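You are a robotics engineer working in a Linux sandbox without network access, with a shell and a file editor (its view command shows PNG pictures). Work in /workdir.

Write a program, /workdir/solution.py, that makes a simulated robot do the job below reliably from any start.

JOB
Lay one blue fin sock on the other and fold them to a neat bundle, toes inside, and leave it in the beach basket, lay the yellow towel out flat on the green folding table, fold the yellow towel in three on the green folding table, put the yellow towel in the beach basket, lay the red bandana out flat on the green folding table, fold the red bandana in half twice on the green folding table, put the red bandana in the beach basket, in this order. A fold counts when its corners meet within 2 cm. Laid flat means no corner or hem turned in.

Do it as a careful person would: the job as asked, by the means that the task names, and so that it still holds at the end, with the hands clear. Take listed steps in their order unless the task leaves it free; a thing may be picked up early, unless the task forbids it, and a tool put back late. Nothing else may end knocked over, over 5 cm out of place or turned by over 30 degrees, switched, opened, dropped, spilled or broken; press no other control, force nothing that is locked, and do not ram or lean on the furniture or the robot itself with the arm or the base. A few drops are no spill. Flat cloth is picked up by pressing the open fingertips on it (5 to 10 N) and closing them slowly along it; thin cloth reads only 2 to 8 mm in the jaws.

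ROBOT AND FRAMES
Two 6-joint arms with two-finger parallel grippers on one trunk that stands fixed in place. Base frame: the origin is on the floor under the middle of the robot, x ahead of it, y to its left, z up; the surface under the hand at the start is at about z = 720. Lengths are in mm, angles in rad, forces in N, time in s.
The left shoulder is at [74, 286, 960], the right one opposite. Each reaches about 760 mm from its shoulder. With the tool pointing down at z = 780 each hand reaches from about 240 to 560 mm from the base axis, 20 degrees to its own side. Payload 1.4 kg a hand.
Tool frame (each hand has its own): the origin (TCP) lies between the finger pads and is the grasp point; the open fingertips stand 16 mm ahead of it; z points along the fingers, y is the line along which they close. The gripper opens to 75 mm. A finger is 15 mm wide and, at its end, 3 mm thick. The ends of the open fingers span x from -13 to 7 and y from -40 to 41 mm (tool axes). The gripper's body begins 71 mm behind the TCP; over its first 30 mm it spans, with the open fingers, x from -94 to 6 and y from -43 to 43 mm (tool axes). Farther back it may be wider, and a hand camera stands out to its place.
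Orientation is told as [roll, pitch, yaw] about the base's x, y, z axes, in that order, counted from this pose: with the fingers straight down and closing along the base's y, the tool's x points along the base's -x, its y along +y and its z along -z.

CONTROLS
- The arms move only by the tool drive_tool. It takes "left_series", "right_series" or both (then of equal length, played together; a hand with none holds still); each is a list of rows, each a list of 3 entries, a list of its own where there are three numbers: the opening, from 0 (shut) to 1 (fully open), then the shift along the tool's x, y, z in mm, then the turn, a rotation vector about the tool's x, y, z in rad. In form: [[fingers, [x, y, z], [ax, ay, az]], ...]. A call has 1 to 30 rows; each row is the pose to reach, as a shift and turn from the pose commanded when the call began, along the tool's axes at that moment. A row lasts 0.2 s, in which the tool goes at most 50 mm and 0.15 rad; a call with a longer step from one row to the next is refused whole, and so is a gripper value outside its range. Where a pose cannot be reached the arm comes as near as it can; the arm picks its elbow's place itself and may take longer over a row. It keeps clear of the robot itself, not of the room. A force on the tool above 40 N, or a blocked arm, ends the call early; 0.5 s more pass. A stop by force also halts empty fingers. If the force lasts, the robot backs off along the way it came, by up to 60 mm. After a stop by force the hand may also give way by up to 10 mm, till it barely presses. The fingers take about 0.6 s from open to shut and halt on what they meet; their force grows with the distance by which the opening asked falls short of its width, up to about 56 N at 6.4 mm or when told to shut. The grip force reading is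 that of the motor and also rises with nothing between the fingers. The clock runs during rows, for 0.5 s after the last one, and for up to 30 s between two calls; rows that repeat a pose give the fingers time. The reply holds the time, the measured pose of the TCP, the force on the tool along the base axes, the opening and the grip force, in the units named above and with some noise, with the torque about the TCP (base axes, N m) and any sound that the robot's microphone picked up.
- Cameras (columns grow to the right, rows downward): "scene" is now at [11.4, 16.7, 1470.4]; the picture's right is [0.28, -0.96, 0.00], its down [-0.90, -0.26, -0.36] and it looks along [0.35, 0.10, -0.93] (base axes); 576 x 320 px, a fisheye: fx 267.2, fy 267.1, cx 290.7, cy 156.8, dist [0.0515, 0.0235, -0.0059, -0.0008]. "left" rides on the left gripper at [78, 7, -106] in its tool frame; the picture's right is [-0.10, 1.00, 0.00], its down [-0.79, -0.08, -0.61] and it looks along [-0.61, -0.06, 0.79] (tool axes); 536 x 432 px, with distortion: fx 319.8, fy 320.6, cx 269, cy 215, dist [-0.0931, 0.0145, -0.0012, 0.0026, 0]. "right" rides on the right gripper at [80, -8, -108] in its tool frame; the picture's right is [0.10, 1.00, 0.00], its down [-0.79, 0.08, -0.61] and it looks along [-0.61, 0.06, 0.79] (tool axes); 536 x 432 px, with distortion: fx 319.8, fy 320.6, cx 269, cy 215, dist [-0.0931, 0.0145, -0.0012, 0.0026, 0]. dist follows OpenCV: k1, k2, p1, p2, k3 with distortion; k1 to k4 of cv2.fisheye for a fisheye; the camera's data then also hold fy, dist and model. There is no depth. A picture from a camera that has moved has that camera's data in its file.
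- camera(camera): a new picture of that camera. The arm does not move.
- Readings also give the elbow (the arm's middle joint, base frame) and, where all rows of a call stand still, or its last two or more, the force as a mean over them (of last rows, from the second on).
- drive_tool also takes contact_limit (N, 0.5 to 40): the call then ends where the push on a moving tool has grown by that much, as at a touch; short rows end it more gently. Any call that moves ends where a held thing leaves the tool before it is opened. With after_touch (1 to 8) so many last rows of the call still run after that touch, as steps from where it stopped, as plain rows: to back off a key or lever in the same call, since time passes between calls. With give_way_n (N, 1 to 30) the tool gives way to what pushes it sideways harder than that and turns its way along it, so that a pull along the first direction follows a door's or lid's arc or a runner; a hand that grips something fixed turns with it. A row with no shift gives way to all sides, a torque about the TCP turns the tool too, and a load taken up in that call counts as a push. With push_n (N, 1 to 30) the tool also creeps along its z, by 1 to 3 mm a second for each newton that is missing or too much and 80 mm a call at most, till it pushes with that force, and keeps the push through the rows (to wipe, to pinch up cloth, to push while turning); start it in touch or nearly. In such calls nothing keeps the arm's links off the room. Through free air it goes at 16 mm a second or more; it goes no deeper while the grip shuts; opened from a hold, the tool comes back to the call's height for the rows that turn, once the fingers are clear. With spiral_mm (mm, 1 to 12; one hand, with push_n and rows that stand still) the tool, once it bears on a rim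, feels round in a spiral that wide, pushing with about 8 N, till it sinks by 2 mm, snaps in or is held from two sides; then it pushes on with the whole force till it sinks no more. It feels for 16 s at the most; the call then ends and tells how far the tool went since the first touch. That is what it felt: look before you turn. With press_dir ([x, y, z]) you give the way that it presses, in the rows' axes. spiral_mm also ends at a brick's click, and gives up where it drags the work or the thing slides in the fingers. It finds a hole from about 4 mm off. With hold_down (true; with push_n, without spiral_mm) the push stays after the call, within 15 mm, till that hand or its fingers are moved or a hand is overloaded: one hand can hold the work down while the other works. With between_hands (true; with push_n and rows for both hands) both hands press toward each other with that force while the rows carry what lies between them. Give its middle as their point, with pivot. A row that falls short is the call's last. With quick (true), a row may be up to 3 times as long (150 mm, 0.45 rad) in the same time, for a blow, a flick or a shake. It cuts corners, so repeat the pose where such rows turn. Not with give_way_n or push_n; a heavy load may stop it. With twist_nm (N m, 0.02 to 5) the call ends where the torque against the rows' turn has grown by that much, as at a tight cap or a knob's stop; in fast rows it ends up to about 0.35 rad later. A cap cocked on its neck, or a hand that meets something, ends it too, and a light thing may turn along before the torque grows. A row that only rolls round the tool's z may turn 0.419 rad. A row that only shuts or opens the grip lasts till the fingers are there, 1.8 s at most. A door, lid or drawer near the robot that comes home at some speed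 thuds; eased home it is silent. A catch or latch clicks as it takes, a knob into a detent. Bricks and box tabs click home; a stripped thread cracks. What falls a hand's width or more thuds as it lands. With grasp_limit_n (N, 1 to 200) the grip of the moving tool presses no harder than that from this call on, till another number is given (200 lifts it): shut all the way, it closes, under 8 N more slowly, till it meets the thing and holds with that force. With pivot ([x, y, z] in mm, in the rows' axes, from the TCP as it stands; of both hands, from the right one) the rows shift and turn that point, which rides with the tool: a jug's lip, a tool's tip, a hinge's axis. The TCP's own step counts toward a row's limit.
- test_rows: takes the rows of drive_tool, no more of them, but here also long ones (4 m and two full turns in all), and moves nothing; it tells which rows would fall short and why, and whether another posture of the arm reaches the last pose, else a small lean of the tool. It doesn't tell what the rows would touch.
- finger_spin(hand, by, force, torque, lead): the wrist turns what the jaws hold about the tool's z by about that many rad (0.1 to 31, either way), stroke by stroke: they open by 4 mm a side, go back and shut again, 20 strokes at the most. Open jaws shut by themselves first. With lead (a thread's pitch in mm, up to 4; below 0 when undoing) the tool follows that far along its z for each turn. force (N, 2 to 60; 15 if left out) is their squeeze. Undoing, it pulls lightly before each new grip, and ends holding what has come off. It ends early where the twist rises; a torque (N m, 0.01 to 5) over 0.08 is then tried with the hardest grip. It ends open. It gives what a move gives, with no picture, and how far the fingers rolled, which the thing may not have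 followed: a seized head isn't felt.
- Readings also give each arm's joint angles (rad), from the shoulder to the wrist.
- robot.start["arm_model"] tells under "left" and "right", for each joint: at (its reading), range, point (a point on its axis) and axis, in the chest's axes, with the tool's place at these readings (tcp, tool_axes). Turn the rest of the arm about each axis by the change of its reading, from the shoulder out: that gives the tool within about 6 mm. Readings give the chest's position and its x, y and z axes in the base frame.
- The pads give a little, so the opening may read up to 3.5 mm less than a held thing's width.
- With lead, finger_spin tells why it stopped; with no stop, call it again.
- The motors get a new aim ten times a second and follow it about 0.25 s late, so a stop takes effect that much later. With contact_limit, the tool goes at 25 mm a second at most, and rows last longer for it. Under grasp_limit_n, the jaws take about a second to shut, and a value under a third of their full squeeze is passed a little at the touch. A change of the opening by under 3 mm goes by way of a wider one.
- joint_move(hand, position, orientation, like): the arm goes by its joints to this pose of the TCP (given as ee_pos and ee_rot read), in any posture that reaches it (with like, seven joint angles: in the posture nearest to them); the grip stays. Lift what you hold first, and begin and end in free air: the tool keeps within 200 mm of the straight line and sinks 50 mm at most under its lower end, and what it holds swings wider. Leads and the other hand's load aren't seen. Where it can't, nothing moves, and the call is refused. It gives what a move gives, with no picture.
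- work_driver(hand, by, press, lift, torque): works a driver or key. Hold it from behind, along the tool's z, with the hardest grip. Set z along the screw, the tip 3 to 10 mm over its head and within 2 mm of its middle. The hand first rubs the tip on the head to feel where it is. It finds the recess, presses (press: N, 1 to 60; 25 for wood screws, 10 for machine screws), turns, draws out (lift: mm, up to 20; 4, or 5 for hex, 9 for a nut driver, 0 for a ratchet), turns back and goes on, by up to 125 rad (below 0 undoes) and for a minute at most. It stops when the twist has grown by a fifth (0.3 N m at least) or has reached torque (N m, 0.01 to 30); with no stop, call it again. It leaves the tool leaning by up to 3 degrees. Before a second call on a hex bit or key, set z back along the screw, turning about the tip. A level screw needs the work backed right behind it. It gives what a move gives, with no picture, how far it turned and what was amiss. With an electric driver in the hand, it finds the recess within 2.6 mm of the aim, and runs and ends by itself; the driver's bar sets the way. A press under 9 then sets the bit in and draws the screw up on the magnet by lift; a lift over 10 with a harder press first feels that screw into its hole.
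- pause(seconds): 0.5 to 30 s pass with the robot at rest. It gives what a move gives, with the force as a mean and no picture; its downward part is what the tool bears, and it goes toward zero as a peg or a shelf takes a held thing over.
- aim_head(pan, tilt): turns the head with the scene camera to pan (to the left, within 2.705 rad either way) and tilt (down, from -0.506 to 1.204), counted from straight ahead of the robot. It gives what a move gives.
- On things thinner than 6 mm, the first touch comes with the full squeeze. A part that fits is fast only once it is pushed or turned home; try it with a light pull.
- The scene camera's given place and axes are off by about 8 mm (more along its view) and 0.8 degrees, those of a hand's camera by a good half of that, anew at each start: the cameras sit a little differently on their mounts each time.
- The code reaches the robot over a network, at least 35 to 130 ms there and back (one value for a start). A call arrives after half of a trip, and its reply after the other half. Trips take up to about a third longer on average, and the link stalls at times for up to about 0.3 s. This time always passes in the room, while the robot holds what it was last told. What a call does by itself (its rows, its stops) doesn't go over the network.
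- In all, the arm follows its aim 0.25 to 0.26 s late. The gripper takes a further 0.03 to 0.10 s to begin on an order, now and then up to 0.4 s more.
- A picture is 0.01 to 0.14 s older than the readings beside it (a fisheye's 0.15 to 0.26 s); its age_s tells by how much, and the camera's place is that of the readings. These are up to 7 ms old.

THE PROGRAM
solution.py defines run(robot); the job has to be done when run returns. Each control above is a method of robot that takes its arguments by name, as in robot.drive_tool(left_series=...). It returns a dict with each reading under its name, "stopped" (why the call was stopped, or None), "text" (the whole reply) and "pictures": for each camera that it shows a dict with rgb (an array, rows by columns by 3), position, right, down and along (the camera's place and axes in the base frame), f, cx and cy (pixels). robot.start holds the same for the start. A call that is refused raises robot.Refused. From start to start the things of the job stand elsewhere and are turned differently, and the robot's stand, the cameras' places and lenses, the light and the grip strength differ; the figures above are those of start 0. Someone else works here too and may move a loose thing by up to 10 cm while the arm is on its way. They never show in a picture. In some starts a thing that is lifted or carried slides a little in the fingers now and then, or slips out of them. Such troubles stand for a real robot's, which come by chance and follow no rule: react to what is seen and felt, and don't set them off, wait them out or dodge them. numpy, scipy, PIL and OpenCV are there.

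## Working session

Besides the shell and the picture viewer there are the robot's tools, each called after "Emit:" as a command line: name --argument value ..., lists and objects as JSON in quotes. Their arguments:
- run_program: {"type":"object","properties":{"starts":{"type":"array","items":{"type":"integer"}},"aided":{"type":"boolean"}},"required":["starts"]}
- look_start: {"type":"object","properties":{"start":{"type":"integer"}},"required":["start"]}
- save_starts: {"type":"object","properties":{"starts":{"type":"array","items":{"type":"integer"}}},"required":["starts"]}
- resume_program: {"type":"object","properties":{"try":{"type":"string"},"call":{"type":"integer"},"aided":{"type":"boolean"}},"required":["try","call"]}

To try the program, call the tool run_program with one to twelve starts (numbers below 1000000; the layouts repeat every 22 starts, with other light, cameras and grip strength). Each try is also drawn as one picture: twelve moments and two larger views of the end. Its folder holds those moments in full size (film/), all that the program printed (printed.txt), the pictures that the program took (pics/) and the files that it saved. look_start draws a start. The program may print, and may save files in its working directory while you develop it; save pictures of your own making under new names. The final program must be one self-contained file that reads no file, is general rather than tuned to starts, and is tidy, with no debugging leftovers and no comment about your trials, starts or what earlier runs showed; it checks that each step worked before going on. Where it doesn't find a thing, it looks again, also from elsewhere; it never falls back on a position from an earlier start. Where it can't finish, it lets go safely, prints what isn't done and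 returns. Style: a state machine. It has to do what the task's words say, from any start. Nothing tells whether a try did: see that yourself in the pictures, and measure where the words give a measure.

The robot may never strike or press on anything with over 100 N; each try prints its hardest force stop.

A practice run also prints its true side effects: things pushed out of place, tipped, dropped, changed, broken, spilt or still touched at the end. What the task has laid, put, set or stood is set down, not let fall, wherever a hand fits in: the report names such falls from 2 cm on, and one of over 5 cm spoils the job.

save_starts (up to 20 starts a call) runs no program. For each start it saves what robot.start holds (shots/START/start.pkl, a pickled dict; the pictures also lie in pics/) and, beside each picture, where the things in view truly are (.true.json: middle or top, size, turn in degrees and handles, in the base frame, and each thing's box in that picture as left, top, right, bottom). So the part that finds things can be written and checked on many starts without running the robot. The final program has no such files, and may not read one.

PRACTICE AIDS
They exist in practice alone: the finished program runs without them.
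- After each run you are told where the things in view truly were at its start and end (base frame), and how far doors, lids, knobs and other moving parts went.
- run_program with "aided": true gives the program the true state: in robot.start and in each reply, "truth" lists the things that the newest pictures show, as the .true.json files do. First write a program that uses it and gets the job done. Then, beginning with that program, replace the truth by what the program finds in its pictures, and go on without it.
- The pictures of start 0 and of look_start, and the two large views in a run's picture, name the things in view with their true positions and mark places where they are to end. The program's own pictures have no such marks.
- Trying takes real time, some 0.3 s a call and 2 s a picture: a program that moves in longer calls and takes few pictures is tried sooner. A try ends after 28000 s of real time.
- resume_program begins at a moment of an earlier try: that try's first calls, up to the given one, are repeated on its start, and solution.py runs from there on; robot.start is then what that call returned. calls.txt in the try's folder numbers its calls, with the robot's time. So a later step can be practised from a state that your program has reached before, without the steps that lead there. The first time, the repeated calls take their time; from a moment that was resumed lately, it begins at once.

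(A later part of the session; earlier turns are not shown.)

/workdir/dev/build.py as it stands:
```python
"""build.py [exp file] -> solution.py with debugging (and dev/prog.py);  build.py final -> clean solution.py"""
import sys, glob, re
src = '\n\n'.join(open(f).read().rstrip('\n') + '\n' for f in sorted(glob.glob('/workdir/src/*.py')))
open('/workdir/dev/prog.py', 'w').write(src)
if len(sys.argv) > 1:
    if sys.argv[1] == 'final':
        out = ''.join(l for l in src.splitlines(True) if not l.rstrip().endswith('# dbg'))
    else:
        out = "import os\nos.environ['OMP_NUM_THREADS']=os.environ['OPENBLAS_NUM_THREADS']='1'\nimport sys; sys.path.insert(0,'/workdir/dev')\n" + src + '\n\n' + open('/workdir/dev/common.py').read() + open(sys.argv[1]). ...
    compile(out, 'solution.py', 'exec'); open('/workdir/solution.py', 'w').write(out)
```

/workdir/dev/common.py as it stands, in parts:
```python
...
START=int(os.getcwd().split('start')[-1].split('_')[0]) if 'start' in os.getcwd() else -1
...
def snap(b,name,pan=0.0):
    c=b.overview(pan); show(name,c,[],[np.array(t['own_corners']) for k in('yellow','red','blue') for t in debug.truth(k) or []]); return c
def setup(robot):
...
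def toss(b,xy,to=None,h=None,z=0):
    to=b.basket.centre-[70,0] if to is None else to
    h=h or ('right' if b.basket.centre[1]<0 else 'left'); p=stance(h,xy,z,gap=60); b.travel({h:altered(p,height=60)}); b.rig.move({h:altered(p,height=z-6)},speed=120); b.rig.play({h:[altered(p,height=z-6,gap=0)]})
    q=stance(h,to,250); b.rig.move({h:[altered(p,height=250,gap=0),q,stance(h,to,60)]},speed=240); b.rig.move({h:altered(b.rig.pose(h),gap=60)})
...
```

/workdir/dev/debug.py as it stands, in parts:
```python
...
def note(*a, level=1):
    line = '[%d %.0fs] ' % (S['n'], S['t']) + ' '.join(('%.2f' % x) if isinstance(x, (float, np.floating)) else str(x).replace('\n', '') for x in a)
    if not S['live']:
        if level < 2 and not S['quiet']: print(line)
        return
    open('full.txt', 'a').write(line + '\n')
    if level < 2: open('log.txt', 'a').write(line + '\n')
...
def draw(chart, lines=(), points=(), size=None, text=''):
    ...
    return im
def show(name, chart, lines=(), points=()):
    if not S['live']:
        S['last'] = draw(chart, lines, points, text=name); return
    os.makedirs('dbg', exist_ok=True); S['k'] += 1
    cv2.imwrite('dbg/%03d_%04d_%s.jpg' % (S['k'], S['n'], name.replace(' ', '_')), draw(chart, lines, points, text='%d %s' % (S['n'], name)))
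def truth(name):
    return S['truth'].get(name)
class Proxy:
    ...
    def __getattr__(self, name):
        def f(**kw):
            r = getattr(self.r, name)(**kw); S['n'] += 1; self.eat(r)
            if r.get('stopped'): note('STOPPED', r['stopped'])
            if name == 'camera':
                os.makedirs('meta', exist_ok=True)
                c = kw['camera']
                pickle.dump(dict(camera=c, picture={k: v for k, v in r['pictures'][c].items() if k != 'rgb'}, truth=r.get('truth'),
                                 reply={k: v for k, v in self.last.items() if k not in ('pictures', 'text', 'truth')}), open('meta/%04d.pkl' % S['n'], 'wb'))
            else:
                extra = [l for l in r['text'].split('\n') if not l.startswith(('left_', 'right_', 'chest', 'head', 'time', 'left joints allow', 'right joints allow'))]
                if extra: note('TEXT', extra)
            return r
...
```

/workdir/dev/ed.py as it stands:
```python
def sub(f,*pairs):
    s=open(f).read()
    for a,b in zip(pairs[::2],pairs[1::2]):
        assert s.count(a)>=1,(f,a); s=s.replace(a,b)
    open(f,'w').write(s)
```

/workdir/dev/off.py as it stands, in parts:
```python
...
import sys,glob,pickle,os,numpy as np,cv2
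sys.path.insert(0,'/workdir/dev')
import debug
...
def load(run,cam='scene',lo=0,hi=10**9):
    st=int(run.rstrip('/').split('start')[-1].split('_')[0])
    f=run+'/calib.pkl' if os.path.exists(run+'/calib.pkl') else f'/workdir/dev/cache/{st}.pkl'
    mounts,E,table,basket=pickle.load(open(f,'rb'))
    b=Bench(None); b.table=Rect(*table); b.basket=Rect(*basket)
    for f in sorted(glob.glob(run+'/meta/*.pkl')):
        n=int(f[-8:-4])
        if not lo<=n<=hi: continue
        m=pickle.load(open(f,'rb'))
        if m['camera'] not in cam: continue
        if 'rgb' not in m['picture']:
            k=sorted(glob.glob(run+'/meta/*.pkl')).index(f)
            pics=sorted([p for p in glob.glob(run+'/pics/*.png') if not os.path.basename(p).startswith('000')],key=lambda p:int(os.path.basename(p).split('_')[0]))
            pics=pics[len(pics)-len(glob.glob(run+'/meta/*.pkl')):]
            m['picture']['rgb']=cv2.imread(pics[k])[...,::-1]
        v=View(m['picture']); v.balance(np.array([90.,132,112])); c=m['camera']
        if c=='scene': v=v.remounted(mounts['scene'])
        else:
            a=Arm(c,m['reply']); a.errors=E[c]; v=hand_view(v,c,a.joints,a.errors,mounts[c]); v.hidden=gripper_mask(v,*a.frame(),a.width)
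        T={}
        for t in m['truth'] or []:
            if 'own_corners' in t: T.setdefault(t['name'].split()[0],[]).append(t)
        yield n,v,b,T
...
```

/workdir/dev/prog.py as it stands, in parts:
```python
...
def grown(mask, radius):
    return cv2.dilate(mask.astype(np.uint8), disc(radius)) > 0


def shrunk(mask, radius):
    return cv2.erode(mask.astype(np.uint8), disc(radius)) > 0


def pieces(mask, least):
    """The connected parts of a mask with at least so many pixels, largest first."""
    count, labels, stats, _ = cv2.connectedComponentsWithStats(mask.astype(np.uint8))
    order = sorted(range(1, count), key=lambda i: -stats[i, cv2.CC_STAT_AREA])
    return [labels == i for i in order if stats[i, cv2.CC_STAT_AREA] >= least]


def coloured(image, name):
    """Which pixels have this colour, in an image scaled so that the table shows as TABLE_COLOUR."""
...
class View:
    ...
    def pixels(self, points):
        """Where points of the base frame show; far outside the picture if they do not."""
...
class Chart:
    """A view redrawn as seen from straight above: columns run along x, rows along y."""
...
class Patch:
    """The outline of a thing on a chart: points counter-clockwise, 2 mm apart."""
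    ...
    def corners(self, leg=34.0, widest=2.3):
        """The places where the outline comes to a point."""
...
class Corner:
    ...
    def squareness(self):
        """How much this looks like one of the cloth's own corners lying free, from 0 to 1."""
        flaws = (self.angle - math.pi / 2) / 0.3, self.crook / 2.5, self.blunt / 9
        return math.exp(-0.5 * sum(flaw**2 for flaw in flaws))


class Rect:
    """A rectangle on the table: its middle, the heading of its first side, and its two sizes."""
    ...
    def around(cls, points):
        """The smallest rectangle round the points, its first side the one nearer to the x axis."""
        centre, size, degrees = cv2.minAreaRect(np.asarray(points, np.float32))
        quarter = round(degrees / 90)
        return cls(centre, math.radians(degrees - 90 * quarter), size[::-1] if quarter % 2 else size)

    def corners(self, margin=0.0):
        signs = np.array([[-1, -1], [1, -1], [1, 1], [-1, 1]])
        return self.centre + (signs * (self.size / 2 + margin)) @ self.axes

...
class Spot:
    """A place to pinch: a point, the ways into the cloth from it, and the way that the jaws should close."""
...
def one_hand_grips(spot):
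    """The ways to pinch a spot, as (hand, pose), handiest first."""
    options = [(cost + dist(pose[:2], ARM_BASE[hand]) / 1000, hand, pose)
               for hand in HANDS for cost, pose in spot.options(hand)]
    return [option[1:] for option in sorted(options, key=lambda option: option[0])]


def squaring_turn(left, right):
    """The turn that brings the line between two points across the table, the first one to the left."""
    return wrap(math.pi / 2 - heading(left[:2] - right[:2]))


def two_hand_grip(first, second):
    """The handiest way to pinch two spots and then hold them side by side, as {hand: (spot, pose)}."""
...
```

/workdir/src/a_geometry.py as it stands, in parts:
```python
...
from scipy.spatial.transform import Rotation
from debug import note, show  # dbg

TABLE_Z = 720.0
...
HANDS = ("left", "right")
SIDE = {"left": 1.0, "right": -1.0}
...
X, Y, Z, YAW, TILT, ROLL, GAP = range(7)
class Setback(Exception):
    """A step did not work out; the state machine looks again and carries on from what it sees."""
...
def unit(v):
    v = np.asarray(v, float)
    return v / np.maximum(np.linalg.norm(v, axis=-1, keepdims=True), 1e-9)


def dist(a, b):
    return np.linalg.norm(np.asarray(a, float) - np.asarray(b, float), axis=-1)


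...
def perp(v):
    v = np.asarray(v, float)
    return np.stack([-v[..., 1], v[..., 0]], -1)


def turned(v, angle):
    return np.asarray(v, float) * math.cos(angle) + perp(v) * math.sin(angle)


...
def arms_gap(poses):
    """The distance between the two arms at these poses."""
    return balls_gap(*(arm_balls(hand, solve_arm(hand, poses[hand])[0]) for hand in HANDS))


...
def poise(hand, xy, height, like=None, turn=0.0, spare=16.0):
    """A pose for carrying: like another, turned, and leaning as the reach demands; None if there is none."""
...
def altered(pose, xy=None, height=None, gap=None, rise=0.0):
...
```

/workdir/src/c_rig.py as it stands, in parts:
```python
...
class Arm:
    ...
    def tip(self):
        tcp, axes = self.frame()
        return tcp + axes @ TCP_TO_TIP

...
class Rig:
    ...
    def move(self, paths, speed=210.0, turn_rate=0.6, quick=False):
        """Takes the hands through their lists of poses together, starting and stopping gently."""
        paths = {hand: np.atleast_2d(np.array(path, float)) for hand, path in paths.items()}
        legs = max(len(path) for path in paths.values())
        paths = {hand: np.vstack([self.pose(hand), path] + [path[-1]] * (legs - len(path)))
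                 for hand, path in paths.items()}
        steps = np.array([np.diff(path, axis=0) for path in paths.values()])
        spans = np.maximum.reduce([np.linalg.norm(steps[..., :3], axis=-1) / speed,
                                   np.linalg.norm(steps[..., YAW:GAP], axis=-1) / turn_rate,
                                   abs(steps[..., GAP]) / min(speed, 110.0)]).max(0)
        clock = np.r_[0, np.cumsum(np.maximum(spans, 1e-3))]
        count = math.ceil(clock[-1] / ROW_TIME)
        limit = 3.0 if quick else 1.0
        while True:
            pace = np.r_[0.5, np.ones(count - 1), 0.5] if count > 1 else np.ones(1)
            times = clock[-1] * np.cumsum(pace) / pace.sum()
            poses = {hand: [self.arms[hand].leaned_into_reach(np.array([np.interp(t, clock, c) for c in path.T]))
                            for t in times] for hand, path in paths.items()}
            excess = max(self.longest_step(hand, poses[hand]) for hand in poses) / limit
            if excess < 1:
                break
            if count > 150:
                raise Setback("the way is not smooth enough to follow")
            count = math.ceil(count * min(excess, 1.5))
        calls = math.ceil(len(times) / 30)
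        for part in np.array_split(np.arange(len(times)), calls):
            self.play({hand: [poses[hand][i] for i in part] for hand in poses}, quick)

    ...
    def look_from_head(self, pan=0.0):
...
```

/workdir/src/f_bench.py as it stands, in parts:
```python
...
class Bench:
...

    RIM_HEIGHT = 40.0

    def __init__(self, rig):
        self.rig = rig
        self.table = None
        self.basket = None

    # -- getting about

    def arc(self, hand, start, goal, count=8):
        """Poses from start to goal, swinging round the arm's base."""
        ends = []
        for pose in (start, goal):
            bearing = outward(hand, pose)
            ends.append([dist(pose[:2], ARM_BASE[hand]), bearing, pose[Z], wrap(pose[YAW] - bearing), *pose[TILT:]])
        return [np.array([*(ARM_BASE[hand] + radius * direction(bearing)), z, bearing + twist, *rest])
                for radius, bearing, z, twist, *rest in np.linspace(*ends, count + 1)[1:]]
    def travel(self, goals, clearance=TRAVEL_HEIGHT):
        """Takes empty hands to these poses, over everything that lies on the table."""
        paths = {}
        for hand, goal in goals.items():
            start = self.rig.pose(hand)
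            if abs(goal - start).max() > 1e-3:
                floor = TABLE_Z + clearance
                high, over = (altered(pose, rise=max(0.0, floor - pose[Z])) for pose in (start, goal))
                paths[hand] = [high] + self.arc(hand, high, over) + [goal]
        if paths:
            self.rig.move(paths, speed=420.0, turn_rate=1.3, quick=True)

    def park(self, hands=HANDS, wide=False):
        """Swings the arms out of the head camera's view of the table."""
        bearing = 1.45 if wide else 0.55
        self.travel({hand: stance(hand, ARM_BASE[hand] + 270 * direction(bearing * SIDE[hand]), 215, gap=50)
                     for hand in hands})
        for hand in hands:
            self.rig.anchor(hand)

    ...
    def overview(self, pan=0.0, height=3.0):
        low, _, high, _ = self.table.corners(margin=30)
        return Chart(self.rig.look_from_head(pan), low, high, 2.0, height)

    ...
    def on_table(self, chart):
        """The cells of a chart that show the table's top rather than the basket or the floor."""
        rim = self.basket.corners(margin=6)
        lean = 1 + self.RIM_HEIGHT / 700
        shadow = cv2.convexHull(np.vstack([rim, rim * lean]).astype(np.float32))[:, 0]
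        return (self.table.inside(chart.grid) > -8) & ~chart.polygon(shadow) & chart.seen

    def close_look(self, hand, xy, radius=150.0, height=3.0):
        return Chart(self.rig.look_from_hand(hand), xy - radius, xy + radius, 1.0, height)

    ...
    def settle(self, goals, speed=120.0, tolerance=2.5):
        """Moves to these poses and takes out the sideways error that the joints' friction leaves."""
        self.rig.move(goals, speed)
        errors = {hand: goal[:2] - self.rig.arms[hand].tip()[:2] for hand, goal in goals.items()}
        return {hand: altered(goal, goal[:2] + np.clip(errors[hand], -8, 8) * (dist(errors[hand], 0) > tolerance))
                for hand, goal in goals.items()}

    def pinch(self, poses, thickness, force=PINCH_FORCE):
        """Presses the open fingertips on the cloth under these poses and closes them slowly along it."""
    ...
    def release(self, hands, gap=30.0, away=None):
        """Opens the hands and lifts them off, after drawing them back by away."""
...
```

```bash
cd /workdir && cat > src/g_cloth.py <<'E'
# ---------------------------------------------------------------- towel and bandana: seeing

class Fabric:
    """A kind of cloth: its colour, thickness and rough size, and how far in its outermost white line runs."""

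    def __init__(self, name, colour, thickness, sides, inset):
        self.name, self.colour, self.thickness, self.sides, self.inset = name, colour, thickness, sides, inset


TOWEL = Fabric("towel", "yellow", 5.0, (275.0, 490.0), 40.0)
BANDANA = Fabric("bandana", "red", 2.0, (410.0, 410.0), 17.0)


class Sheet:
    """A cloth as it lies: which parts of its outline are its own hems and corners rather than folds."""

    def __init__(self, patch, fabric):
        self.patch, self.fabric = patch, fabric
        image = patch.chart.image
        self.pale = image.min(-1) / (image.max(-1) + 0.05)
        hems = self.beside_border() if fabric is BANDANA else self.square_to_stripes()
        self.hems = ndimage.uniform_filter1d(hems, 7, mode="wrap")
        self.tree = cKDTree(patch.outline)
        self.corners = [(corner, self.freedom(corner)) for corner in patch.corners()]

    def inside(self, layer, depths):
        """A layer's values at these depths inside each point of the outline."""
        patch = self.patch
        normals = unit(ndimage.gaussian_filter1d(patch.normals, 3, axis=0, mode="wrap"))
        cells = patch.chart.cells(patch.outline[:, None] - normals[:, None] * np.asarray(depths)[:, None])
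        return ndimage.map_coordinates(layer, [cells[..., 1], cells[..., 0]], order=1)

    def beside_border(self):
        pale = self.inside(self.pale, np.arange(5.0, 33.0))
        ridge = (pale[:, 7:-7] - np.maximum(pale[:, :-14], pale[:, 14:])).max(1)
        return np.clip((ndimage.uniform_filter1d(ridge, 7, mode="wrap") - 0.05) / 0.1, 0, 1)

    def square_to_stripes(self):
        patch, step = self.patch, self.patch.chart.step
        rows, cols = np.gradient(cv2.GaussianBlur(self.pale, (0, 0), 2 / step), step)
        slope = (cols + 1j * rows) * shrunk(patch.mask, 9 / step)
        grain = slope**4 / (abs(slope)**2 + 1e-9)
        real, imag, power = (self.inside(cv2.GaussianBlur(np.float32(layer), (0, 0), 22 / step), [25.0])[:, 0]
                             for layer in (grain.real, grain.imag, abs(grain)))
        normals = unit(ndimage.gaussian_filter1d(patch.normals, 4, axis=0, mode="wrap")) @ [1, 1j]
        agreement = ((real + 1j * imag) / normals**4).real / (power + 1e-5)
        return np.clip((agreement - 0.35) / 0.4, 0, 1)

    def freedom(self, corner):
        """How sure it is that this is one of the cloth's own corners, lying free."""
        index = self.tree.query(corner.point)[1]
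        legs = [self.hems[(index + way * np.arange(10, 26)) % len(self.hems)].mean() for way in (1, -1)]
        return corner.squareness()**0.4 * (0.1 + 0.9 * min(legs))**0.7 * (0.2 + 0.8 * max(legs))

    def holds(self):
        """The places where the cloth might be picked up, as (index on the outline, worth, corner or None)."""
        patch = self.patch
        found = [(self.tree.query(corner.point)[1], 0.15 + freedom, corner) for corner, freedom in self.corners]
        bend = (np.roll(patch.normals, 8, 0) * np.roll(patch.normals, -8, 0)).sum(1)
        for i in range(0, len(patch.outline), 8):
            if patch.real[i] and bend[i] > 0.75 and all(dist(c.point, patch.outline[i]) > 30 for c, _ in self.corners):
                found.append((i, 0.1 + 0.35 * self.hems[i], None))
        return found

    def spot(self, hold, closing=None):
        index, _, corner = hold
        if corner is None:
            inward = -unit(self.patch.normals.take(range(index - 5, index + 6), 0, mode="wrap").mean(0))
            return Spot(self.patch.outline[index], inward, [inward])
        ways = [turned(corner.inward, side * math.pi / 4) for side in (-1, 1)]
        if closing is None or ALONG[0]:
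            return Spot(corner.point, corner.inward, ways, slack=1.1)
        return Spot(corner.point, max(ways, key=lambda way: abs(way @ closing)), ways)

    def hem_between(self, first, second):
        """How sure it is that one and the same hem runs between two places of the outline."""
        ring, count = self.patch.outline, len(self.hems)
        if (second - first) % count > count / 2:
            first, second = second, first
        run = np.arange(first, first + (second - first) % count + 1) % count
        detour = len(run) * Patch.SPACING / dist(ring[first], ring[second])
        return self.hems[run[8:-8]].mean()**2 * np.clip((1.16 - detour) / 0.1, 0, 1)

    def pairs(self):
        """The pairs of holds from which the cloth would hang most open, best first, with their promise."""
        ring, side = self.patch.outline, max(self.fabric.sides)
        ranked = []
        for a, b in itertools.combinations(self.holds(), 2):
            span = dist(ring[a[0]], ring[b[0]])
            if span > 130:
                reach = min(span / side, 1.0) if span < 1.1 * side or self.fabric is TOWEL else 0.3
                ranked.append((a[1] * b[1] * reach * (1 + 2 * self.hem_between(a[0], b[0])), a, b))
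        return sorted(ranked, key=lambda pair: -pair[0])

    def flat(self):
        """Whether the cloth lies as a full rectangle with all four corners free."""
        box = Rect.around(self.patch.outline)
        free = [corner for corner, freedom in self.corners if freedom > 0.6]
        return (len(free) == 4 and self.patch.area > 0.93 * box.size.prod()
                and self.patch.area > 0.85 * math.prod(self.fabric.sides))
ALONG = [False]  # dbg
E
cat > src/i_spread.py <<'E'
# ---------------------------------------------------------------- towel and bandana: laying out

HANG_HEIGHT = 600.0


class Spreader:
    """Lays a cloth out by hanging it from ever better holds and trailing it onto the table."""

    def __init__(self, bench, fabric):
        self.bench, self.rig, self.fabric = bench, bench.rig, fabric

    def look(self):
        bench = self.bench
        bench.park()
        chart = bench.overview()
        patches = chart.patches(self.fabric.colour, 3000, bench.on_table(chart))
        if not patches:
            raise Setback(f"the {self.fabric.name} is not in view")
        sheet = Sheet(patches[0], self.fabric)
        show(self.fabric.name, chart, [], [sheet.patch.outline[sheet.hems > 0.5][::4] + 8 * sheet.patch.normals[sheet.hems > 0.5][::4], [c.point for c, f in sheet.corners if f > 0.5]], self.fabric.colour)  # dbg
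        return sheet

    def closer(self, hand, spot):
        """The spot as the hand's own camera sees it."""
        chart = self.bench.close_look(hand, spot.point)
        patches = chart.patches(self.fabric.colour, 600)
        if len(spot.ways) == 2:
            inward = unit(sum(spot.ways))
            seen = [corner.point for patch in patches for corner in patch.corners() if corner.inward @ inward > 0.7]
        else:
            seen = []
        if not seen or dist(seen, spot.point).min() > 25:
            seen = [point for patch in patches for point in patch.outline[patch.real]]
        if not seen or dist(seen, spot.point).min() > 30:
            raise Setback(f"the {self.fabric.name} is not where it was seen")
        note("closer", hand, spot.point, seen[dist(seen, spot.point).argmin()] - spot.point)  # dbg
        spot = copy.copy(spot)
        spot.point = seen[dist(seen, spot.point).argmin()]
        show("close", chart, [], [spot.point], self.fabric.colour)  # dbg
        return spot

    def take(self, grips):
        """Pinches the spots and lifts them a little."""
        bench, rig = self.bench, self.rig
        bench.travel({hand: altered(pose, height=75, gap=70) for hand, (_, pose) in grips.items()})
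        poses = {hand: altered(pose, self.closer(hand, spot).centre(pose[YAW])) for hand, (spot, pose) in grips.items()}
        bench.pinch(poses, self.fabric.thickness)
        rig.move({hand: altered(pose, height=70, gap=0) for hand, pose in poses.items()}, speed=110)
        note("held", [(rig.arms[h].width, nearest(self.fabric.colour, rig.arms[h].tip())) for h in poses])  # dbg
        if min(rig.arms[hand].width for hand in poses) < 0.3:
            raise Setback(f"the pinch missed the {self.fabric.name}")

    def hanging_length(self):
        """How far the cloth reaches down from the hands."""
        tips = np.array([arm.tip() for arm in self.rig.arms.values() if arm.pose[GAP] == 0])
        x, y, z = tips.mean(0)
        view = self.rig.look_from_head()
        ys, zs = np.meshgrid(y + np.arange(-260, 260, 4.0), np.arange(z, TABLE_Z, -4.0))
        where = view.pixels(np.stack([np.full_like(ys, x), ys, zs], -1)).astype(np.float32)
        cloth = shrunk(coloured(cv2.remap(view.image, where, None, cv2.INTER_LINEAR), self.fabric.colour), 1)
        parts = pieces(grown(cloth, 4), 300)
        if not parts:
            return z - x * 0 - TABLE_Z - 440
        return z - zs[parts[0] & cloth].min() + 4

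    def trail(self, hand, spot, pose):
        """Hangs the cloth from one hand and draws it out across the middle of the table."""
        rig, side, middle = self.rig, SIDE[hand], self.bench.middle
        self.take({hand: (spot, pose)})
        held = rig.pose(hand)
        rig.move({hand: [poise(hand, [max(held[X], 300), held[Y]], 260, held), poise(hand, (480, middle), HANG_HEIGHT + 20)]})
        length = self.hanging_length()
        start, end = np.array([500, middle - 210 * side]), np.array([330, middle + 250 * side])
        note("length", length, lowest(self.fabric.colour, rig))  # dbg
        path = [poise(hand, start + along * unit(end - start), height)
                for along, height in trailing(length, dist(start, end))]
        rig.move({hand: path[0]})
        rig.move({hand: path[1:]}, speed=170)
        self.bench.release([hand])

    def abreast(self, like, x, height, span):
        """Both hands side by side over the middle of the table."""
        return {hand: poise(hand, (x, self.bench.middle + SIDE[hand] * span / 2), height, like[hand]) for hand in HANDS}

    def hoist(self):
        """Lifts the cloth clear, turns it square and pulls it taut. Returns the hands' bearing and their span."""
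        rig = self.rig
        held = {hand: rig.pose(hand) for hand in HANDS}
        turn = squaring_turn(held["left"], held["right"])
        centre, span = (held["left"][:2] + held["right"][:2]) / 2, dist(held["left"][:2], held["right"][:2])
        like = {hand: np.r_[pose[:3], pose[YAW] + turn, pose[TILT] * (span < 230), 0, 0] for hand, pose in held.items()}
        paths = {hand: [] for hand in HANDS}
        for share, height in ((0.0, 130), (0.25, 270), (0.5, 370), (0.75, 460), (1.0, 540)):
            middle = centre + share * (np.array([500, self.bench.middle]) - centre)
            for hand, pose in held.items():
                xy = middle + turned(pose[:2] - centre, share * turn) * (1 - 0.06 * share)
                paths[hand].append(poise(hand, xy, height, pose + share * (like[hand] - pose)))
        rig.move(paths, turn_rate=0.7)
        asked = 0.94 * span
        while asked < 1.15 * math.hypot(*self.fabric.sides):
            asked += 22
            rig.move(self.abreast(like, 500, 540, asked))
            span = dist(*(arm.tip() for arm in rig.arms.values()))
            if asked - span > 13:
                note("taut", asked, span, [(rig.arms[h].width, nearest(self.fabric.colour, rig.arms[h].tip())) for h in HANDS])  # dbg
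                return like, span
        raise Setback(f"the {self.fabric.name} slipped from a hand")

    def spread(self, grips):
        """Hangs the cloth from both hands and trails it onto the table from the far side."""
        rig, bench = self.rig, self.bench
        self.take(grips)
        like, span = self.hoist()
        length = self.hanging_length()
        note("length", length, lowest(self.fabric.colour, rig))  # dbg
        far, near = min(720.0, bench.table.corners()[2][0] - 70), max(bench.near + 35, min(320, 600 - length))
        path = [self.abreast(like, far - along, height, span - 3) for along, height in trailing(length, far - near)]
        rig.move(path[0])
        rig.move({hand: [poses[hand] for poses in path[1:]] for hand in HANDS}, speed=170)
        for h in HANDS: show("end", bench.close_look(h, rig.pose(h)[:2], 100))  # dbg
        bench.release(HANDS)

    def improve(self, sheet):
        for promise, a, b in sheet.pairs()[:60]:
            if promise < 0.1:
                break
            across = perp(unit(sheet.patch.outline[a[0]] - sheet.patch.outline[b[0]]))
            grips = two_hand_grip(sheet.spot(a, across), sheet.spot(b, across))
            if grips:
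                note("pair", promise, a[1], b[1], [g[1][[0, 1, 3, 4]] for g in grips.values()])  # dbg
                return self.spread(grips)
        for hold in sorted(sheet.holds(), key=lambda hold: -hold[1]):
            for hand, pose in one_hand_grips(sheet.spot(hold)):
                note("single", hold[1], hand, pose[[0, 1, 3, 4]])  # dbg
                return self.trail(hand, sheet.spot(hold), pose)
        raise Setback(f"the {self.fabric.name} lies out of reach")


def trailing(length, run):
    """(way gone, height) of a hand that lays a hanging cloth so that its end trails behind and does not tuck under."""
    lead = min(150.0, 0.35 * run)
    return [(0.0, length + 20), (0.3 * lead, length - 15), (lead, length - 70),
            ((lead + run) / 2, 0.42 * (length - 70)), (run - 25, 22.0), (run, 6.0)]
E
cat > tmp/e.py <<'E'
import sys; sys.path.insert(0,'dev')
from ed import sub
sub('src/a_geometry.py','from debug import note, show  # dbg','from debug import note, show, nearest, lowest  # dbg')
sub('src/f_bench.py','''        if paths:
            self.rig.move(paths, speed=420.0, turn_rate=1.3, quick=True)
''','''        orders = [[list(paths)]] + [[[hand] for hand in order] for order in itertools.permutations(paths)]
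        for group in max(orders, key=lambda order: min(self.least_gap(paths, order), 12.0)):
            if group:
                self.rig.move({hand: paths[hand] for hand in group}, speed=420.0, turn_rate=1.3, quick=True)

    def least_gap(self, paths, order):
        """How near the arms come to each other if the groups of hands follow their paths in this order."""
        poses, gaps = {hand: self.rig.pose(hand) for hand in HANDS}, [math.inf]
        for group in order:
            for step in zip(*(paths[hand] for hand in group)):
                poses.update(zip(group, step))
                gaps.append(arms_gap(poses))
        return min(gaps)
''','''    # -- getting about
''','''    @property
    def near(self):
        """The x from which on things lie on the table and in view."""
        return max(self.table.corners()[0][0], 200.0)

    @property
    def middle(self):
        """The y of the middle of the working space: between the arms, as far as table and basket allow."""
        right, left = self.table.corners()[[0, 2], 1]
        if self.basket.centre[1] < 0:
            right = self.basket.corners()[:, 1].max()
        else:
            left = self.basket.corners()[:, 1].min()
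        return float(np.clip(0.0, right + 275, left - 275))

    # -- getting about
''','''        self.rig.move(goals, speed)
        errors''','''        self.rig.move({hand: [altered(goal, rise=25), goal] for hand, goal in goals.items()}, speed)
        errors''')
sub('src/c_rig.py','''        paths = {hand: np.atleast_2d(np.array(path, float)) for hand, path in paths.items()}
''','''        if any(path is None or any(pose is None for pose in path) for path in paths.values()):
            raise Setback("a part of the way is out of reach")
        paths = {hand: np.atleast_2d(np.array(path, float)) for hand, path in paths.items()}
''')
sub('dev/debug.py','''def show(name, chart, lines=(), points=()):
''','''def own(name):
    t = truth(name)
    return np.array(t[0]['own_corners']) if t else np.zeros((0, 3))
def nearest(name, p):
    c = own(name)
    if not len(c): return None
    d = np.linalg.norm(c - p, axis=1); return '#%d:%.0f' % (d.argmin(), d.min())
def lowest(name, rig):
    c = own(name)
    return round(max(a.tip()[2] for a in rig.arms.values()) - c[:, 2].min()) if len(c) else None
def show(name, chart, lines=(), points=(), colour=None):
    points = list(points) + [None] * (2 - len(points)) + [own(colour)]
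''','''picture={k: v for k, v in r['pictures'][c].items() if k != 'rgb'}''','''picture=r['pictures'][c]''')
E
python3 tmp/e.py; df -h /workdir | tail -1; cat > dev/exp3.py <<'E'
def letgo(b):
    rig=b.rig
    hs=[h for h in HANDS if rig.pose(h)[GAP]<1]
    if hs:
        rig.move({h:poise(h,[np.clip(rig.pose(h)[0]-0.4*(rig.pose(h)[2]-720),260,520),rig.pose(h)[1]],25,np.r_[rig.pose(h)[:4],0,0,0]) for h in hs}); b.release(hs)
def experiment(robot):
    b=setup(robot); rig=b.rig; snap(b,'s')
    fab,ALONG[0]={11:(TOWEL,0),10:(TOWEL,1),6:(BANDANA,0),14:(BANDANA,1),4:(BANDANA,0),20:(BANDANA,1)}[START]
    for t in debug.truth('blue'): toss(b,np.array(t['centre'][:2])-[0,15])
    if fab is BANDANA: toss(b,np.array(debug.truth('yellow')[0]['centre'][:2]),np.array([280,b.table.corners()[2][1]-70]),'left',10)
    sp=Spreader(b,fab)
    for it in range(6):
        try:
            s=sp.look(); C=corners(fab.colour); note('LOOK',it,'open',debug.truth(fab.colour)[0]['lies_open'],'flat',s.flat(),[round(f,2) for c,f in s.corners],dist(C,np.roll(C,1,0)).round())
            if it==5: break
            sp.improve(s)
        except Setback as e:
            note('SETBACK',e); letgo(b)
E
python3 dev/build.py dev/exp3.py; cat > tmp/t1.py <<'E'
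import sys; sys.path.insert(0,'/workdir/dev')
from off import *
ims=[]
for run,ns,F in (('runs/007_start4',(82,98,118,157,216),BANDANA),('runs/007_start20',(99,139),BANDANA),('runs/007_start10',(83,97,124),TOWEL),('runs/007_start11',(97,226),TOWEL)):
    for n,v,b,T in load(run):
        if n in ns:
            c=np.array(T[F.colour][0]['centre'][:2]); ch=Chart(v,c-[220,280],c+[220,280],2.0,3); s=Sheet(ch.patches(F.colour,3000,b.on_table(ch))[0],F)
            pr=s.pairs()[:1]
            ims.append(debug.draw(ch,[[s.patch.outline[h[0]] for h in p[1:]] for p in pr],[(s.patch.outline+8*s.patch.normals)[s.hems>.5][::4],[c.point for c,f in s.corners if f>.4],np.array(T[F.colour][0]['own_corners'])],text=' '.join('%.2f'%f for c,f in s.corners)+' | %.2f'%(pr[0][0] if pr else 0)))
sheet(ims,4,400)
E
python3 tmp/t1.py
```

```text
/dev/vda        252G  1.8G   80G   3% /
```

View /workdir/tmp/a.png

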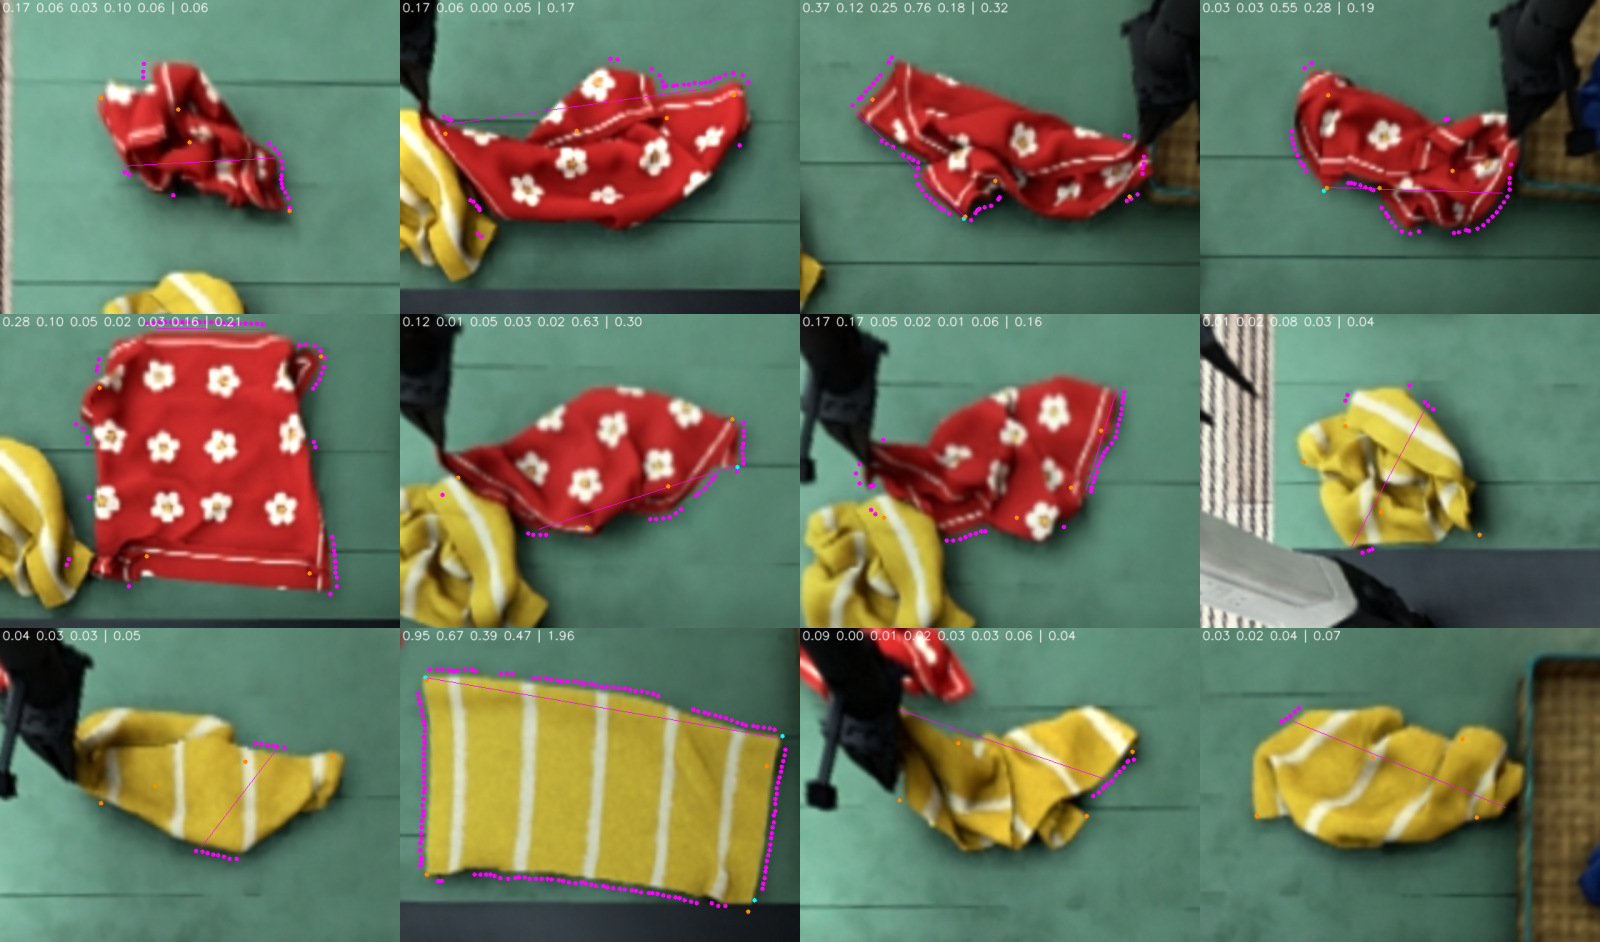

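Emit:
run_program --starts '[11,10,6,14,4,20]' --aided true

```text
start 11: the program ran to its end; ended at 202 s after 120 calls; force stops 0; side effects: none; picture: runs/008_start11/film.png
truly, at the start (base frame, mm): beach basket top [400.0, -450.0, 724.0], turned -90.0 degrees; blue fin sock middle [380.0, 26.0, 723.0], its own corners (two of the hem, then the upper outer ends) [[229.0, 134.0, 726.0], [343.0, -50.0, 722.0], [566.0, -33.0, 723.0], [556.0, 42.0, 726.0]], the middle of its top edge [359.0, 47.0, 722.0], 100% lying open; blue fin sock middle [375.0, -151.0, 723.0], its own corners (two of the hem, then the upper outer ends) [[254.0, -9.0, 726.0], [320.0, -215.0, 722.0], [541.0, -253.0, 723.0], [549.0, -178.0, 726.0]], the middle of its top edge [359.0, -125.0, 722.0], 100% lying open; yellow towel middle [371.0, 385.0, 742.0], its own corners [[331.0, 431.0, 723.0], [430.0, 495.0, 723.0], [468.0, 427.0, 732.0], [237.0, 355.0, 723.0]], 26% lying open; green folding table top [500.0, -40.0, 720.0], turned -90.0 degrees; red bandana middle [637.0, 309.0, 747.0], its own corners [[650.0, 316.0, 721.0], [589.0, 158.0, 728.0], [738.0, 309.0, 721.0], [660.0, 460.0, 725.0]], 17% lying open
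truly, at the end (base frame, mm): blue fin sock middle [335.0, -444.0, 741.0], its own corners (two of the hem, then the upper outer ends) [[348.0, -435.0, 725.0], [269.0, -421.0, 746.0], [362.0, -475.0, 726.0], [370.0, -493.0, 726.0]], the middle of its top edge [355.0, -431.0, 752.0], 28% lying open; blue fin sock middle [331.0, -467.0, 755.0], its own corners (two of the hem, then the upper outer ends) [[355.0, -427.0, 749.0], [275.0, -450.0, 725.0], [386.0, -470.0, 732.0], [383.0, -509.0, 725.0]], the middle of its top edge [308.0, -487.0, 776.0], 46% lying open; yellow towel middle [442.0, -60.0, 725.0], its own corners [[579.0, -281.0, 723.0], [384.0, -261.0, 744.0], [304.0, 178.0, 723.0], [584.0, 168.0, 741.0]], 84% lying open; green folding table top [500.0, -40.0, 720.0], turned -90.0 degrees; red bandana middle [635.0, 309.0, 746.0], its own corners [[650.0, 316.0, 721.0], [569.0, 163.0, 721.0], [738.0, 309.0, 721.0], [660.0, 460.0, 725.0]], 18% lying open; beach basket middle [400.0, -450.0, 740.0], turned -90.0 degrees

start 10: the program ran to its end; ended at 100 s after 54 calls; force stops 0; side effects: none; picture: runs/008_start10/film.png
truly, at the start (base frame, mm): beach basket top [430.0, -433.0, 724.0], turned 95.0 degrees; blue fin sock middle [380.0, 26.0, 723.0], its own corners (two of the hem, then the upper outer ends) [[229.0, 134.0, 726.0], [343.0, -49.0, 722.0], [566.0, -33.0, 723.0], [556.0, 42.0, 726.0]], the middle of its top edge [359.0, 47.0, 722.0], 100% lying open; blue fin sock middle [375.0, -150.0, 723.0], its own corners (two of the hem, then the upper outer ends) [[254.0, -9.0, 726.0], [320.0, -215.0, 722.0], [541.0, -253.0, 723.0], [549.0, -178.0, 726.0]], the middle of its top edge [359.0, -125.0, 722.0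], 100% lying open; yellow towel middle [305.0, 377.0, 743.0], its own corners [[246.0, 403.0, 723.0], [316.0, 511.0, 723.0], [367.0, 453.0, 729.0], [214.0, 265.0, 754.0]], 26% lying open; green folding table top [500.0, -40.0, 720.0], turned -90.0 degrees; red bandana middle [618.0, 401.0, 751.0], its own corners [[635.0, 414.0, 721.0], [557.0, 276.0, 723.0], [682.0, 418.0, 742.0], [634.0, 536.0, 721.0]], 14% lying open
truly, at the end (base frame, mm): beach basket top [430.0, -433.0, 724.0], turned 95.0 degrees; blue fin sock middle [354.0, -430.0, 739.0], its own corners (two of the hem, then the upper outer ends) [[382.0, -426.0, 725.0], [294.0, -390.0, 736.0], [386.0, -458.0, 726.0], [369.0, -483.0, 725.0]], the middle of its top edge [376.0, -397.0, 746.0], 31% lying open; blue fin sock middle [366.0, -441.0, 764.0], its own corners (two of the hem, then the upper outer ends) [[389.0, -390.0, 745.0], [298.0, -447.0, 761.0], [403.0, -457.0, 733.0], [407.0, -430.0, 729.0]], the middle of its top edge [367.0, -422.0, 784.0], 37% lying open; yellow towel middle [379.0, 76.0, 732.0], its own corners [[408.0, -182.0, 723.0], [447.0, -136.0, 730.0], [417.0, 193.0, 723.0], [349.0, 170.0, 723.0]], 36% lying open; green folding table top [500.0, -40.0, 720.0], turned -90.0 degrees; red bandana middle [618.0, 401.0, 751.0], its own corners [[635.0, 414.0, 721.0], [557.0, 276.0, 723.0], [682.0, 418.0, 742.0], [634.0, 536.0, 721.0]], 14% lying open; beach basket middle [430.0, -433.0, 740.0], turned 95.0 degrees

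start 6: the program ran to its end; ended at 116 s after 70 calls; force stops 0; side effects: none; picture: runs/008_start6/film.png
truly, at the start (base frame, mm): beach basket top [477.0, -447.0, 724.0], turned -92.0 degrees; blue fin sock middle [380.0, 26.0, 723.0], its own corners (two of the hem, then the upper outer ends) [[229.0, 134.0, 726.0], [343.0, -50.0, 722.0], [566.0, -33.0, 723.0], [556.0, 42.0, 726.0]], the middle of its top edge [359.0, 47.0, 722.0], 100% lying open; blue fin sock middle [375.0, -151.0, 723.0], its own corners (two of the hem, then the upper outer ends) [[254.0, -9.0, 726.0], [320.0, -215.0, 722.0], [541.0, -253.0, 723.0], [549.0, -178.0, 726.0]], the middle of its top edge [359.0, -125.0, 722.0], 100% lying open; yellow towel middle [391.0, 384.0, 742.0], its own corners [[342.0, 403.0, 723.0], [410.0, 524.0, 723.0], [455.0, 465.0, 731.0], [322.0, 236.0, 734.0]], 25% lying open; green folding table top [500.0, -40.0, 720.0], turned -90.0 degrees; red bandana middle [680.0, 348.0, 756.0], its own corners [[709.0, 350.0, 721.0], [583.0, 249.0, 729.0], [731.0, 330.0, 728.0], [754.0, 475.0, 721.0]], 13% lying open
truly, at the end (base frame, mm): beach basket top [477.0, -447.0, 724.0], turned -92.0 degrees; blue fin sock middle [411.0, -453.0, 741.0], its own corners (two of the hem, then the upper outer ends) [[424.0, -471.0, 725.0], [351.0, -457.0, 730.0], [429.0, -486.0, 725.0], [436.0, -496.0, 728.0]], the middle of its top edge [419.0, -466.0, 761.0], 31% lying open; blue fin sock middle [411.0, -441.0, 762.0], its own corners (two of the hem, then the upper outer ends) [[431.0, -425.0, 769.0], [347.0, -456.0, 762.0], [445.0, -485.0, 732.0], [463.0, -450.0, 731.0]], the middle of its top edge [407.0, -412.0, 783.0], 38%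 lying open; yellow towel middle [299.0, 515.0, 738.0], its own corners [[292.0, 540.0, 724.0], [303.0, 619.0, 619.0], [308.0, 590.0, 758.0], [235.0, 426.0, 723.0]], 18% lying open; green folding table top [500.0, -40.0, 720.0], turned -90.0 degrees; red bandana middle [405.0, 94.0, 732.0], its own corners [[423.0, -73.0, 737.0], [279.0, 282.0, 729.0], [399.0, 19.0, 723.0], [405.0, -104.0, 723.0]], 29% lying open; beach basket middle [477.0, -447.0, 740.0], turned -92.0 degrees

start 14: the program ran to its end; ended at 117 s after 61 calls; force stops 0; side effects: bandana is still touched; picture: runs/008_start14/film.png
truly, at the start (base frame, mm): beach basket top [390.0, -473.0, 724.0], turned 90.0 degrees; blue fin sock middle [380.0, 26.0, 723.0], its own corners (two of the hem, then the upper outer ends) [[229.0, 134.0, 726.0], [343.0, -49.0, 722.0], [566.0, -33.0, 723.0], [556.0, 42.0, 726.0]], the middle of its top edge [359.0, 47.0, 722.0], 100% lying open; blue fin sock middle [375.0, -150.0, 723.0], its own corners (two of the hem, then the upper outer ends) [[254.0, -9.0, 726.0], [320.0, -215.0, 722.0], [541.0, -253.0, 723.0], [549.0, -178.0, 726.0]], the middle of its top edge [359.0, -125.0, 722.0], 100% lying open; yellow towel middle [283.0, 346.0, 742.0], its own corners [[235.0, 385.0, 723.0], [328.0, 464.0, 724.0], [380.0, 411.0, 734.0], [218.0, 207.0, 727.0]], 26% lying open; green folding table top [500.0, -40.0, 720.0], turned -90.0 degrees; red bandana middle [571.0, 309.0, 749.0], its own corners [[593.0, 307.0, 721.0], [491.0, 185.0, 722.0], [617.0, 322.0, 721.0], [634.0, 451.0, 721.0]], 15% lying open
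truly, at the end (base frame, mm): beach basket top [390.0, -473.0, 724.0], turned 90.0 degrees; blue fin sock middle [341.0, -475.0, 738.0], its own corners (two of the hem, then the upper outer ends) [[360.0, -468.0, 725.0], [275.0, -481.0, 725.0], [328.0, -510.0, 726.0], [361.0, -530.0, 729.0]], the middle of its top edge [335.0, -486.0, 745.0], 34% lying open; blue fin sock middle [319.0, -479.0, 762.0], its own corners (two of the hem, then the upper outer ends) [[347.0, -493.0, 751.0], [275.0, -471.0, 748.0], [355.0, -518.0, 736.0], [320.0, -531.0, 725.0]], the middle of its top edge [324.0, -464.0, 786.0], 33% lying open; yellow towel middle [282.0, 485.0, 746.0], its own corners [[223.0, 577.0, 720.0], [372.0, 554.0, 723.0], [328.0, 495.0, 723.0], [220.0, 380.0, 723.0]], 20% lying open; green folding table top [500.0, -40.0, 720.0], turned -90.0 degrees; red bandana middle [428.0, 37.0, 728.0], its own corners [[304.0, 114.0, 721.0], [580.0, 171.0, 721.0], [649.0, -103.0, 721.0], [253.0, -121.0, 739.0]], 68% lying open; beach basket middle [390.0, -473.0, 740.0], turned 90.0 degrees

start 4: the program ran to its end; ended at 203 s after 101 calls; force stops 0; side effects: none; picture: runs/008_start4/film.png
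truly, at the start (base frame, mm): beach basket top [562.0, -427.0, 724.0], turned -94.0 degrees; blue fin sock middle [380.0, 26.0, 723.0], its own corners (two of the hem, then the upper outer ends) [[229.0, 134.0, 726.0], [343.0, -50.0, 722.0], [566.0, -33.0, 723.0], [556.0, 42.0, 726.0]], the middle of its top edge [359.0, 47.0, 722.0], 100% lying open; blue fin sock middle [375.0, -151.0, 723.0], its own corners (two of the hem, then the upper outer ends) [[254.0, -9.0, 726.0], [320.0, -215.0, 722.0], [541.0, -253.0, 723.0], [549.0, -178.0, 726.0]], the middle of its top edge [359.0, -125.0, 722.0], 100% lying open; yellow towel middle [327.0, 296.0, 741.0], its own corners [[275.0, 336.0, 723.0], [360.0, 420.0, 724.0], [409.0, 360.0, 731.0], [205.0, 237.0, 723.0]], 26% lying open; green folding table top [500.0, -40.0, 720.0], turned -90.0 degrees; red bandana middle [604.0, 299.0, 749.0], its own corners [[623.0, 312.0, 721.0], [528.0, 172.0, 731.0], [669.0, 329.0, 733.0], [685.0, 436.0, 721.0]], 15% lying open
truly, at the end (base frame, mm): beach basket top [562.0, -427.0, 724.0], turned -94.0 degrees; blue fin sock middle [503.0, -423.0, 736.0], its own corners (two of the hem, then the upper outer ends) [[526.0, -423.0, 726.0], [441.0, -404.0, 739.0], [510.0, -453.0, 725.0], [554.0, -408.0, 726.0]], the middle of its top edge [515.0, -423.0, 742.0], 33% lying open; blue fin sock middle [485.0, -431.0, 761.0], its own corners (two of the hem, then the upper outer ends) [[513.0, -419.0, 767.0], [433.0, -435.0, 726.0], [550.0, -439.0, 740.0], [556.0, -457.0, 747.0]], the middle of its top edge [477.0, -404.0, 797.0], 32% lying open; yellow towel middle [305.0, 514.0, 736.0], its own corners [[291.0, 533.0, 724.0], [298.0, 591.0, 594.0], [314.0, 590.0, 736.0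], [254.0, 444.0, 723.0]], 18% lying open; green folding table top [500.0, -40.0, 720.0], turned -90.0 degrees; red bandana middle [377.0, 86.0, 731.0], its own corners [[495.0, -55.0, 721.0], [466.0, -76.0, 722.0], [450.0, 200.0, 721.0], [418.0, 133.0, 731.0]], 32% lying open; beach basket middle [562.0, -427.0, 740.0], turned -94.0 degrees

start 20: the program ran to its end; ended at 207 s after 115 calls; force stops 0; side effects: none; picture: runs/008_start20/film.png
truly, at the start (base frame, mm): beach basket top [400.0, -550.0, 724.0], turned -90.0 degrees; blue fin sock middle [380.0, -74.0, 723.0], its own corners (two of the hem, then the upper outer ends) [[229.0, 34.0, 726.0], [343.0, -149.0, 722.0], [566.0, -133.0, 723.0], [556.0, -58.0, 726.0]], the middle of its top edge [359.0, -53.0, 722.0], 100% lying open; blue fin sock middle [375.0, -250.0, 723.0], its own corners (two of the hem, then the upper outer ends) [[254.0, -109.0, 726.0], [320.0, -315.0, 722.0], [541.0, -353.0, 723.0], [549.0, -278.0, 726.0]], the middle of its top edge [359.0, -225.0, 722.0], 100% lying open; yellow towel middle [291.0, 246.0, 741.0], its own corners [[247.0, 288.0, 723.0], [345.0, 362.0, 723.0], [383.0, 293.0, 732.0], [153.0, 191.0, 731.0]], 28% lying open; green folding table top [500.0, -140.0, 720.0], turned -90.0 degrees; red bandana middle [570.0, 242.0, 742.0], its own corners [[569.0, 250.0, 721.0], [473.0, 127.0, 724.0], [643.0, 222.0, 728.0], [616.0, 394.0, 725.0]], 23% lying open
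truly, at the end (base frame, mm): beach basket top [400.0, -550.0, 724.0], turned -90.0 degrees; blue fin sock middle [340.0, -548.0, 738.0], its own corners (two of the hem, then the upper outer ends) [[349.0, -552.0, 730.0], [291.0, -507.0, 745.0], [355.0, -586.0, 725.0], [372.0, -539.0, 728.0]], the middle of its top edge [345.0, -550.0, 743.0], 34% lying open; blue fin sock middle [326.0, -563.0, 763.0], its own corners (two of the hem, then the upper outer ends) [[369.0, -522.0, 763.0], [273.0, -542.0, 757.0], [368.0, -604.0, 747.0], [387.0, -560.0, 770.0]], the middle of its top edge [322.0, -538.0, 776.0], 36% lying open; yellow towel middle [299.0, 380.0, 749.0], its own corners [[207.0, 420.0, 727.0], [287.0, 496.0, 715.0], [332.0, 442.0, 741.0], [215.0, 338.0, 725.0]], 20% lying open; green folding table top [500.0, -140.0, 720.0], turned -90.0 degrees; red bandana middle [422.0, 48.0, 725.0], its own corners [[623.0, -138.0, 724.0], [220.0, -127.0, 721.0], [328.0, 59.0, 725.0], [614.0, 224.0, 731.0]], 76% lying open; beach basket middle [400.0, -550.0, 740.0], turned -90.0 degrees
```

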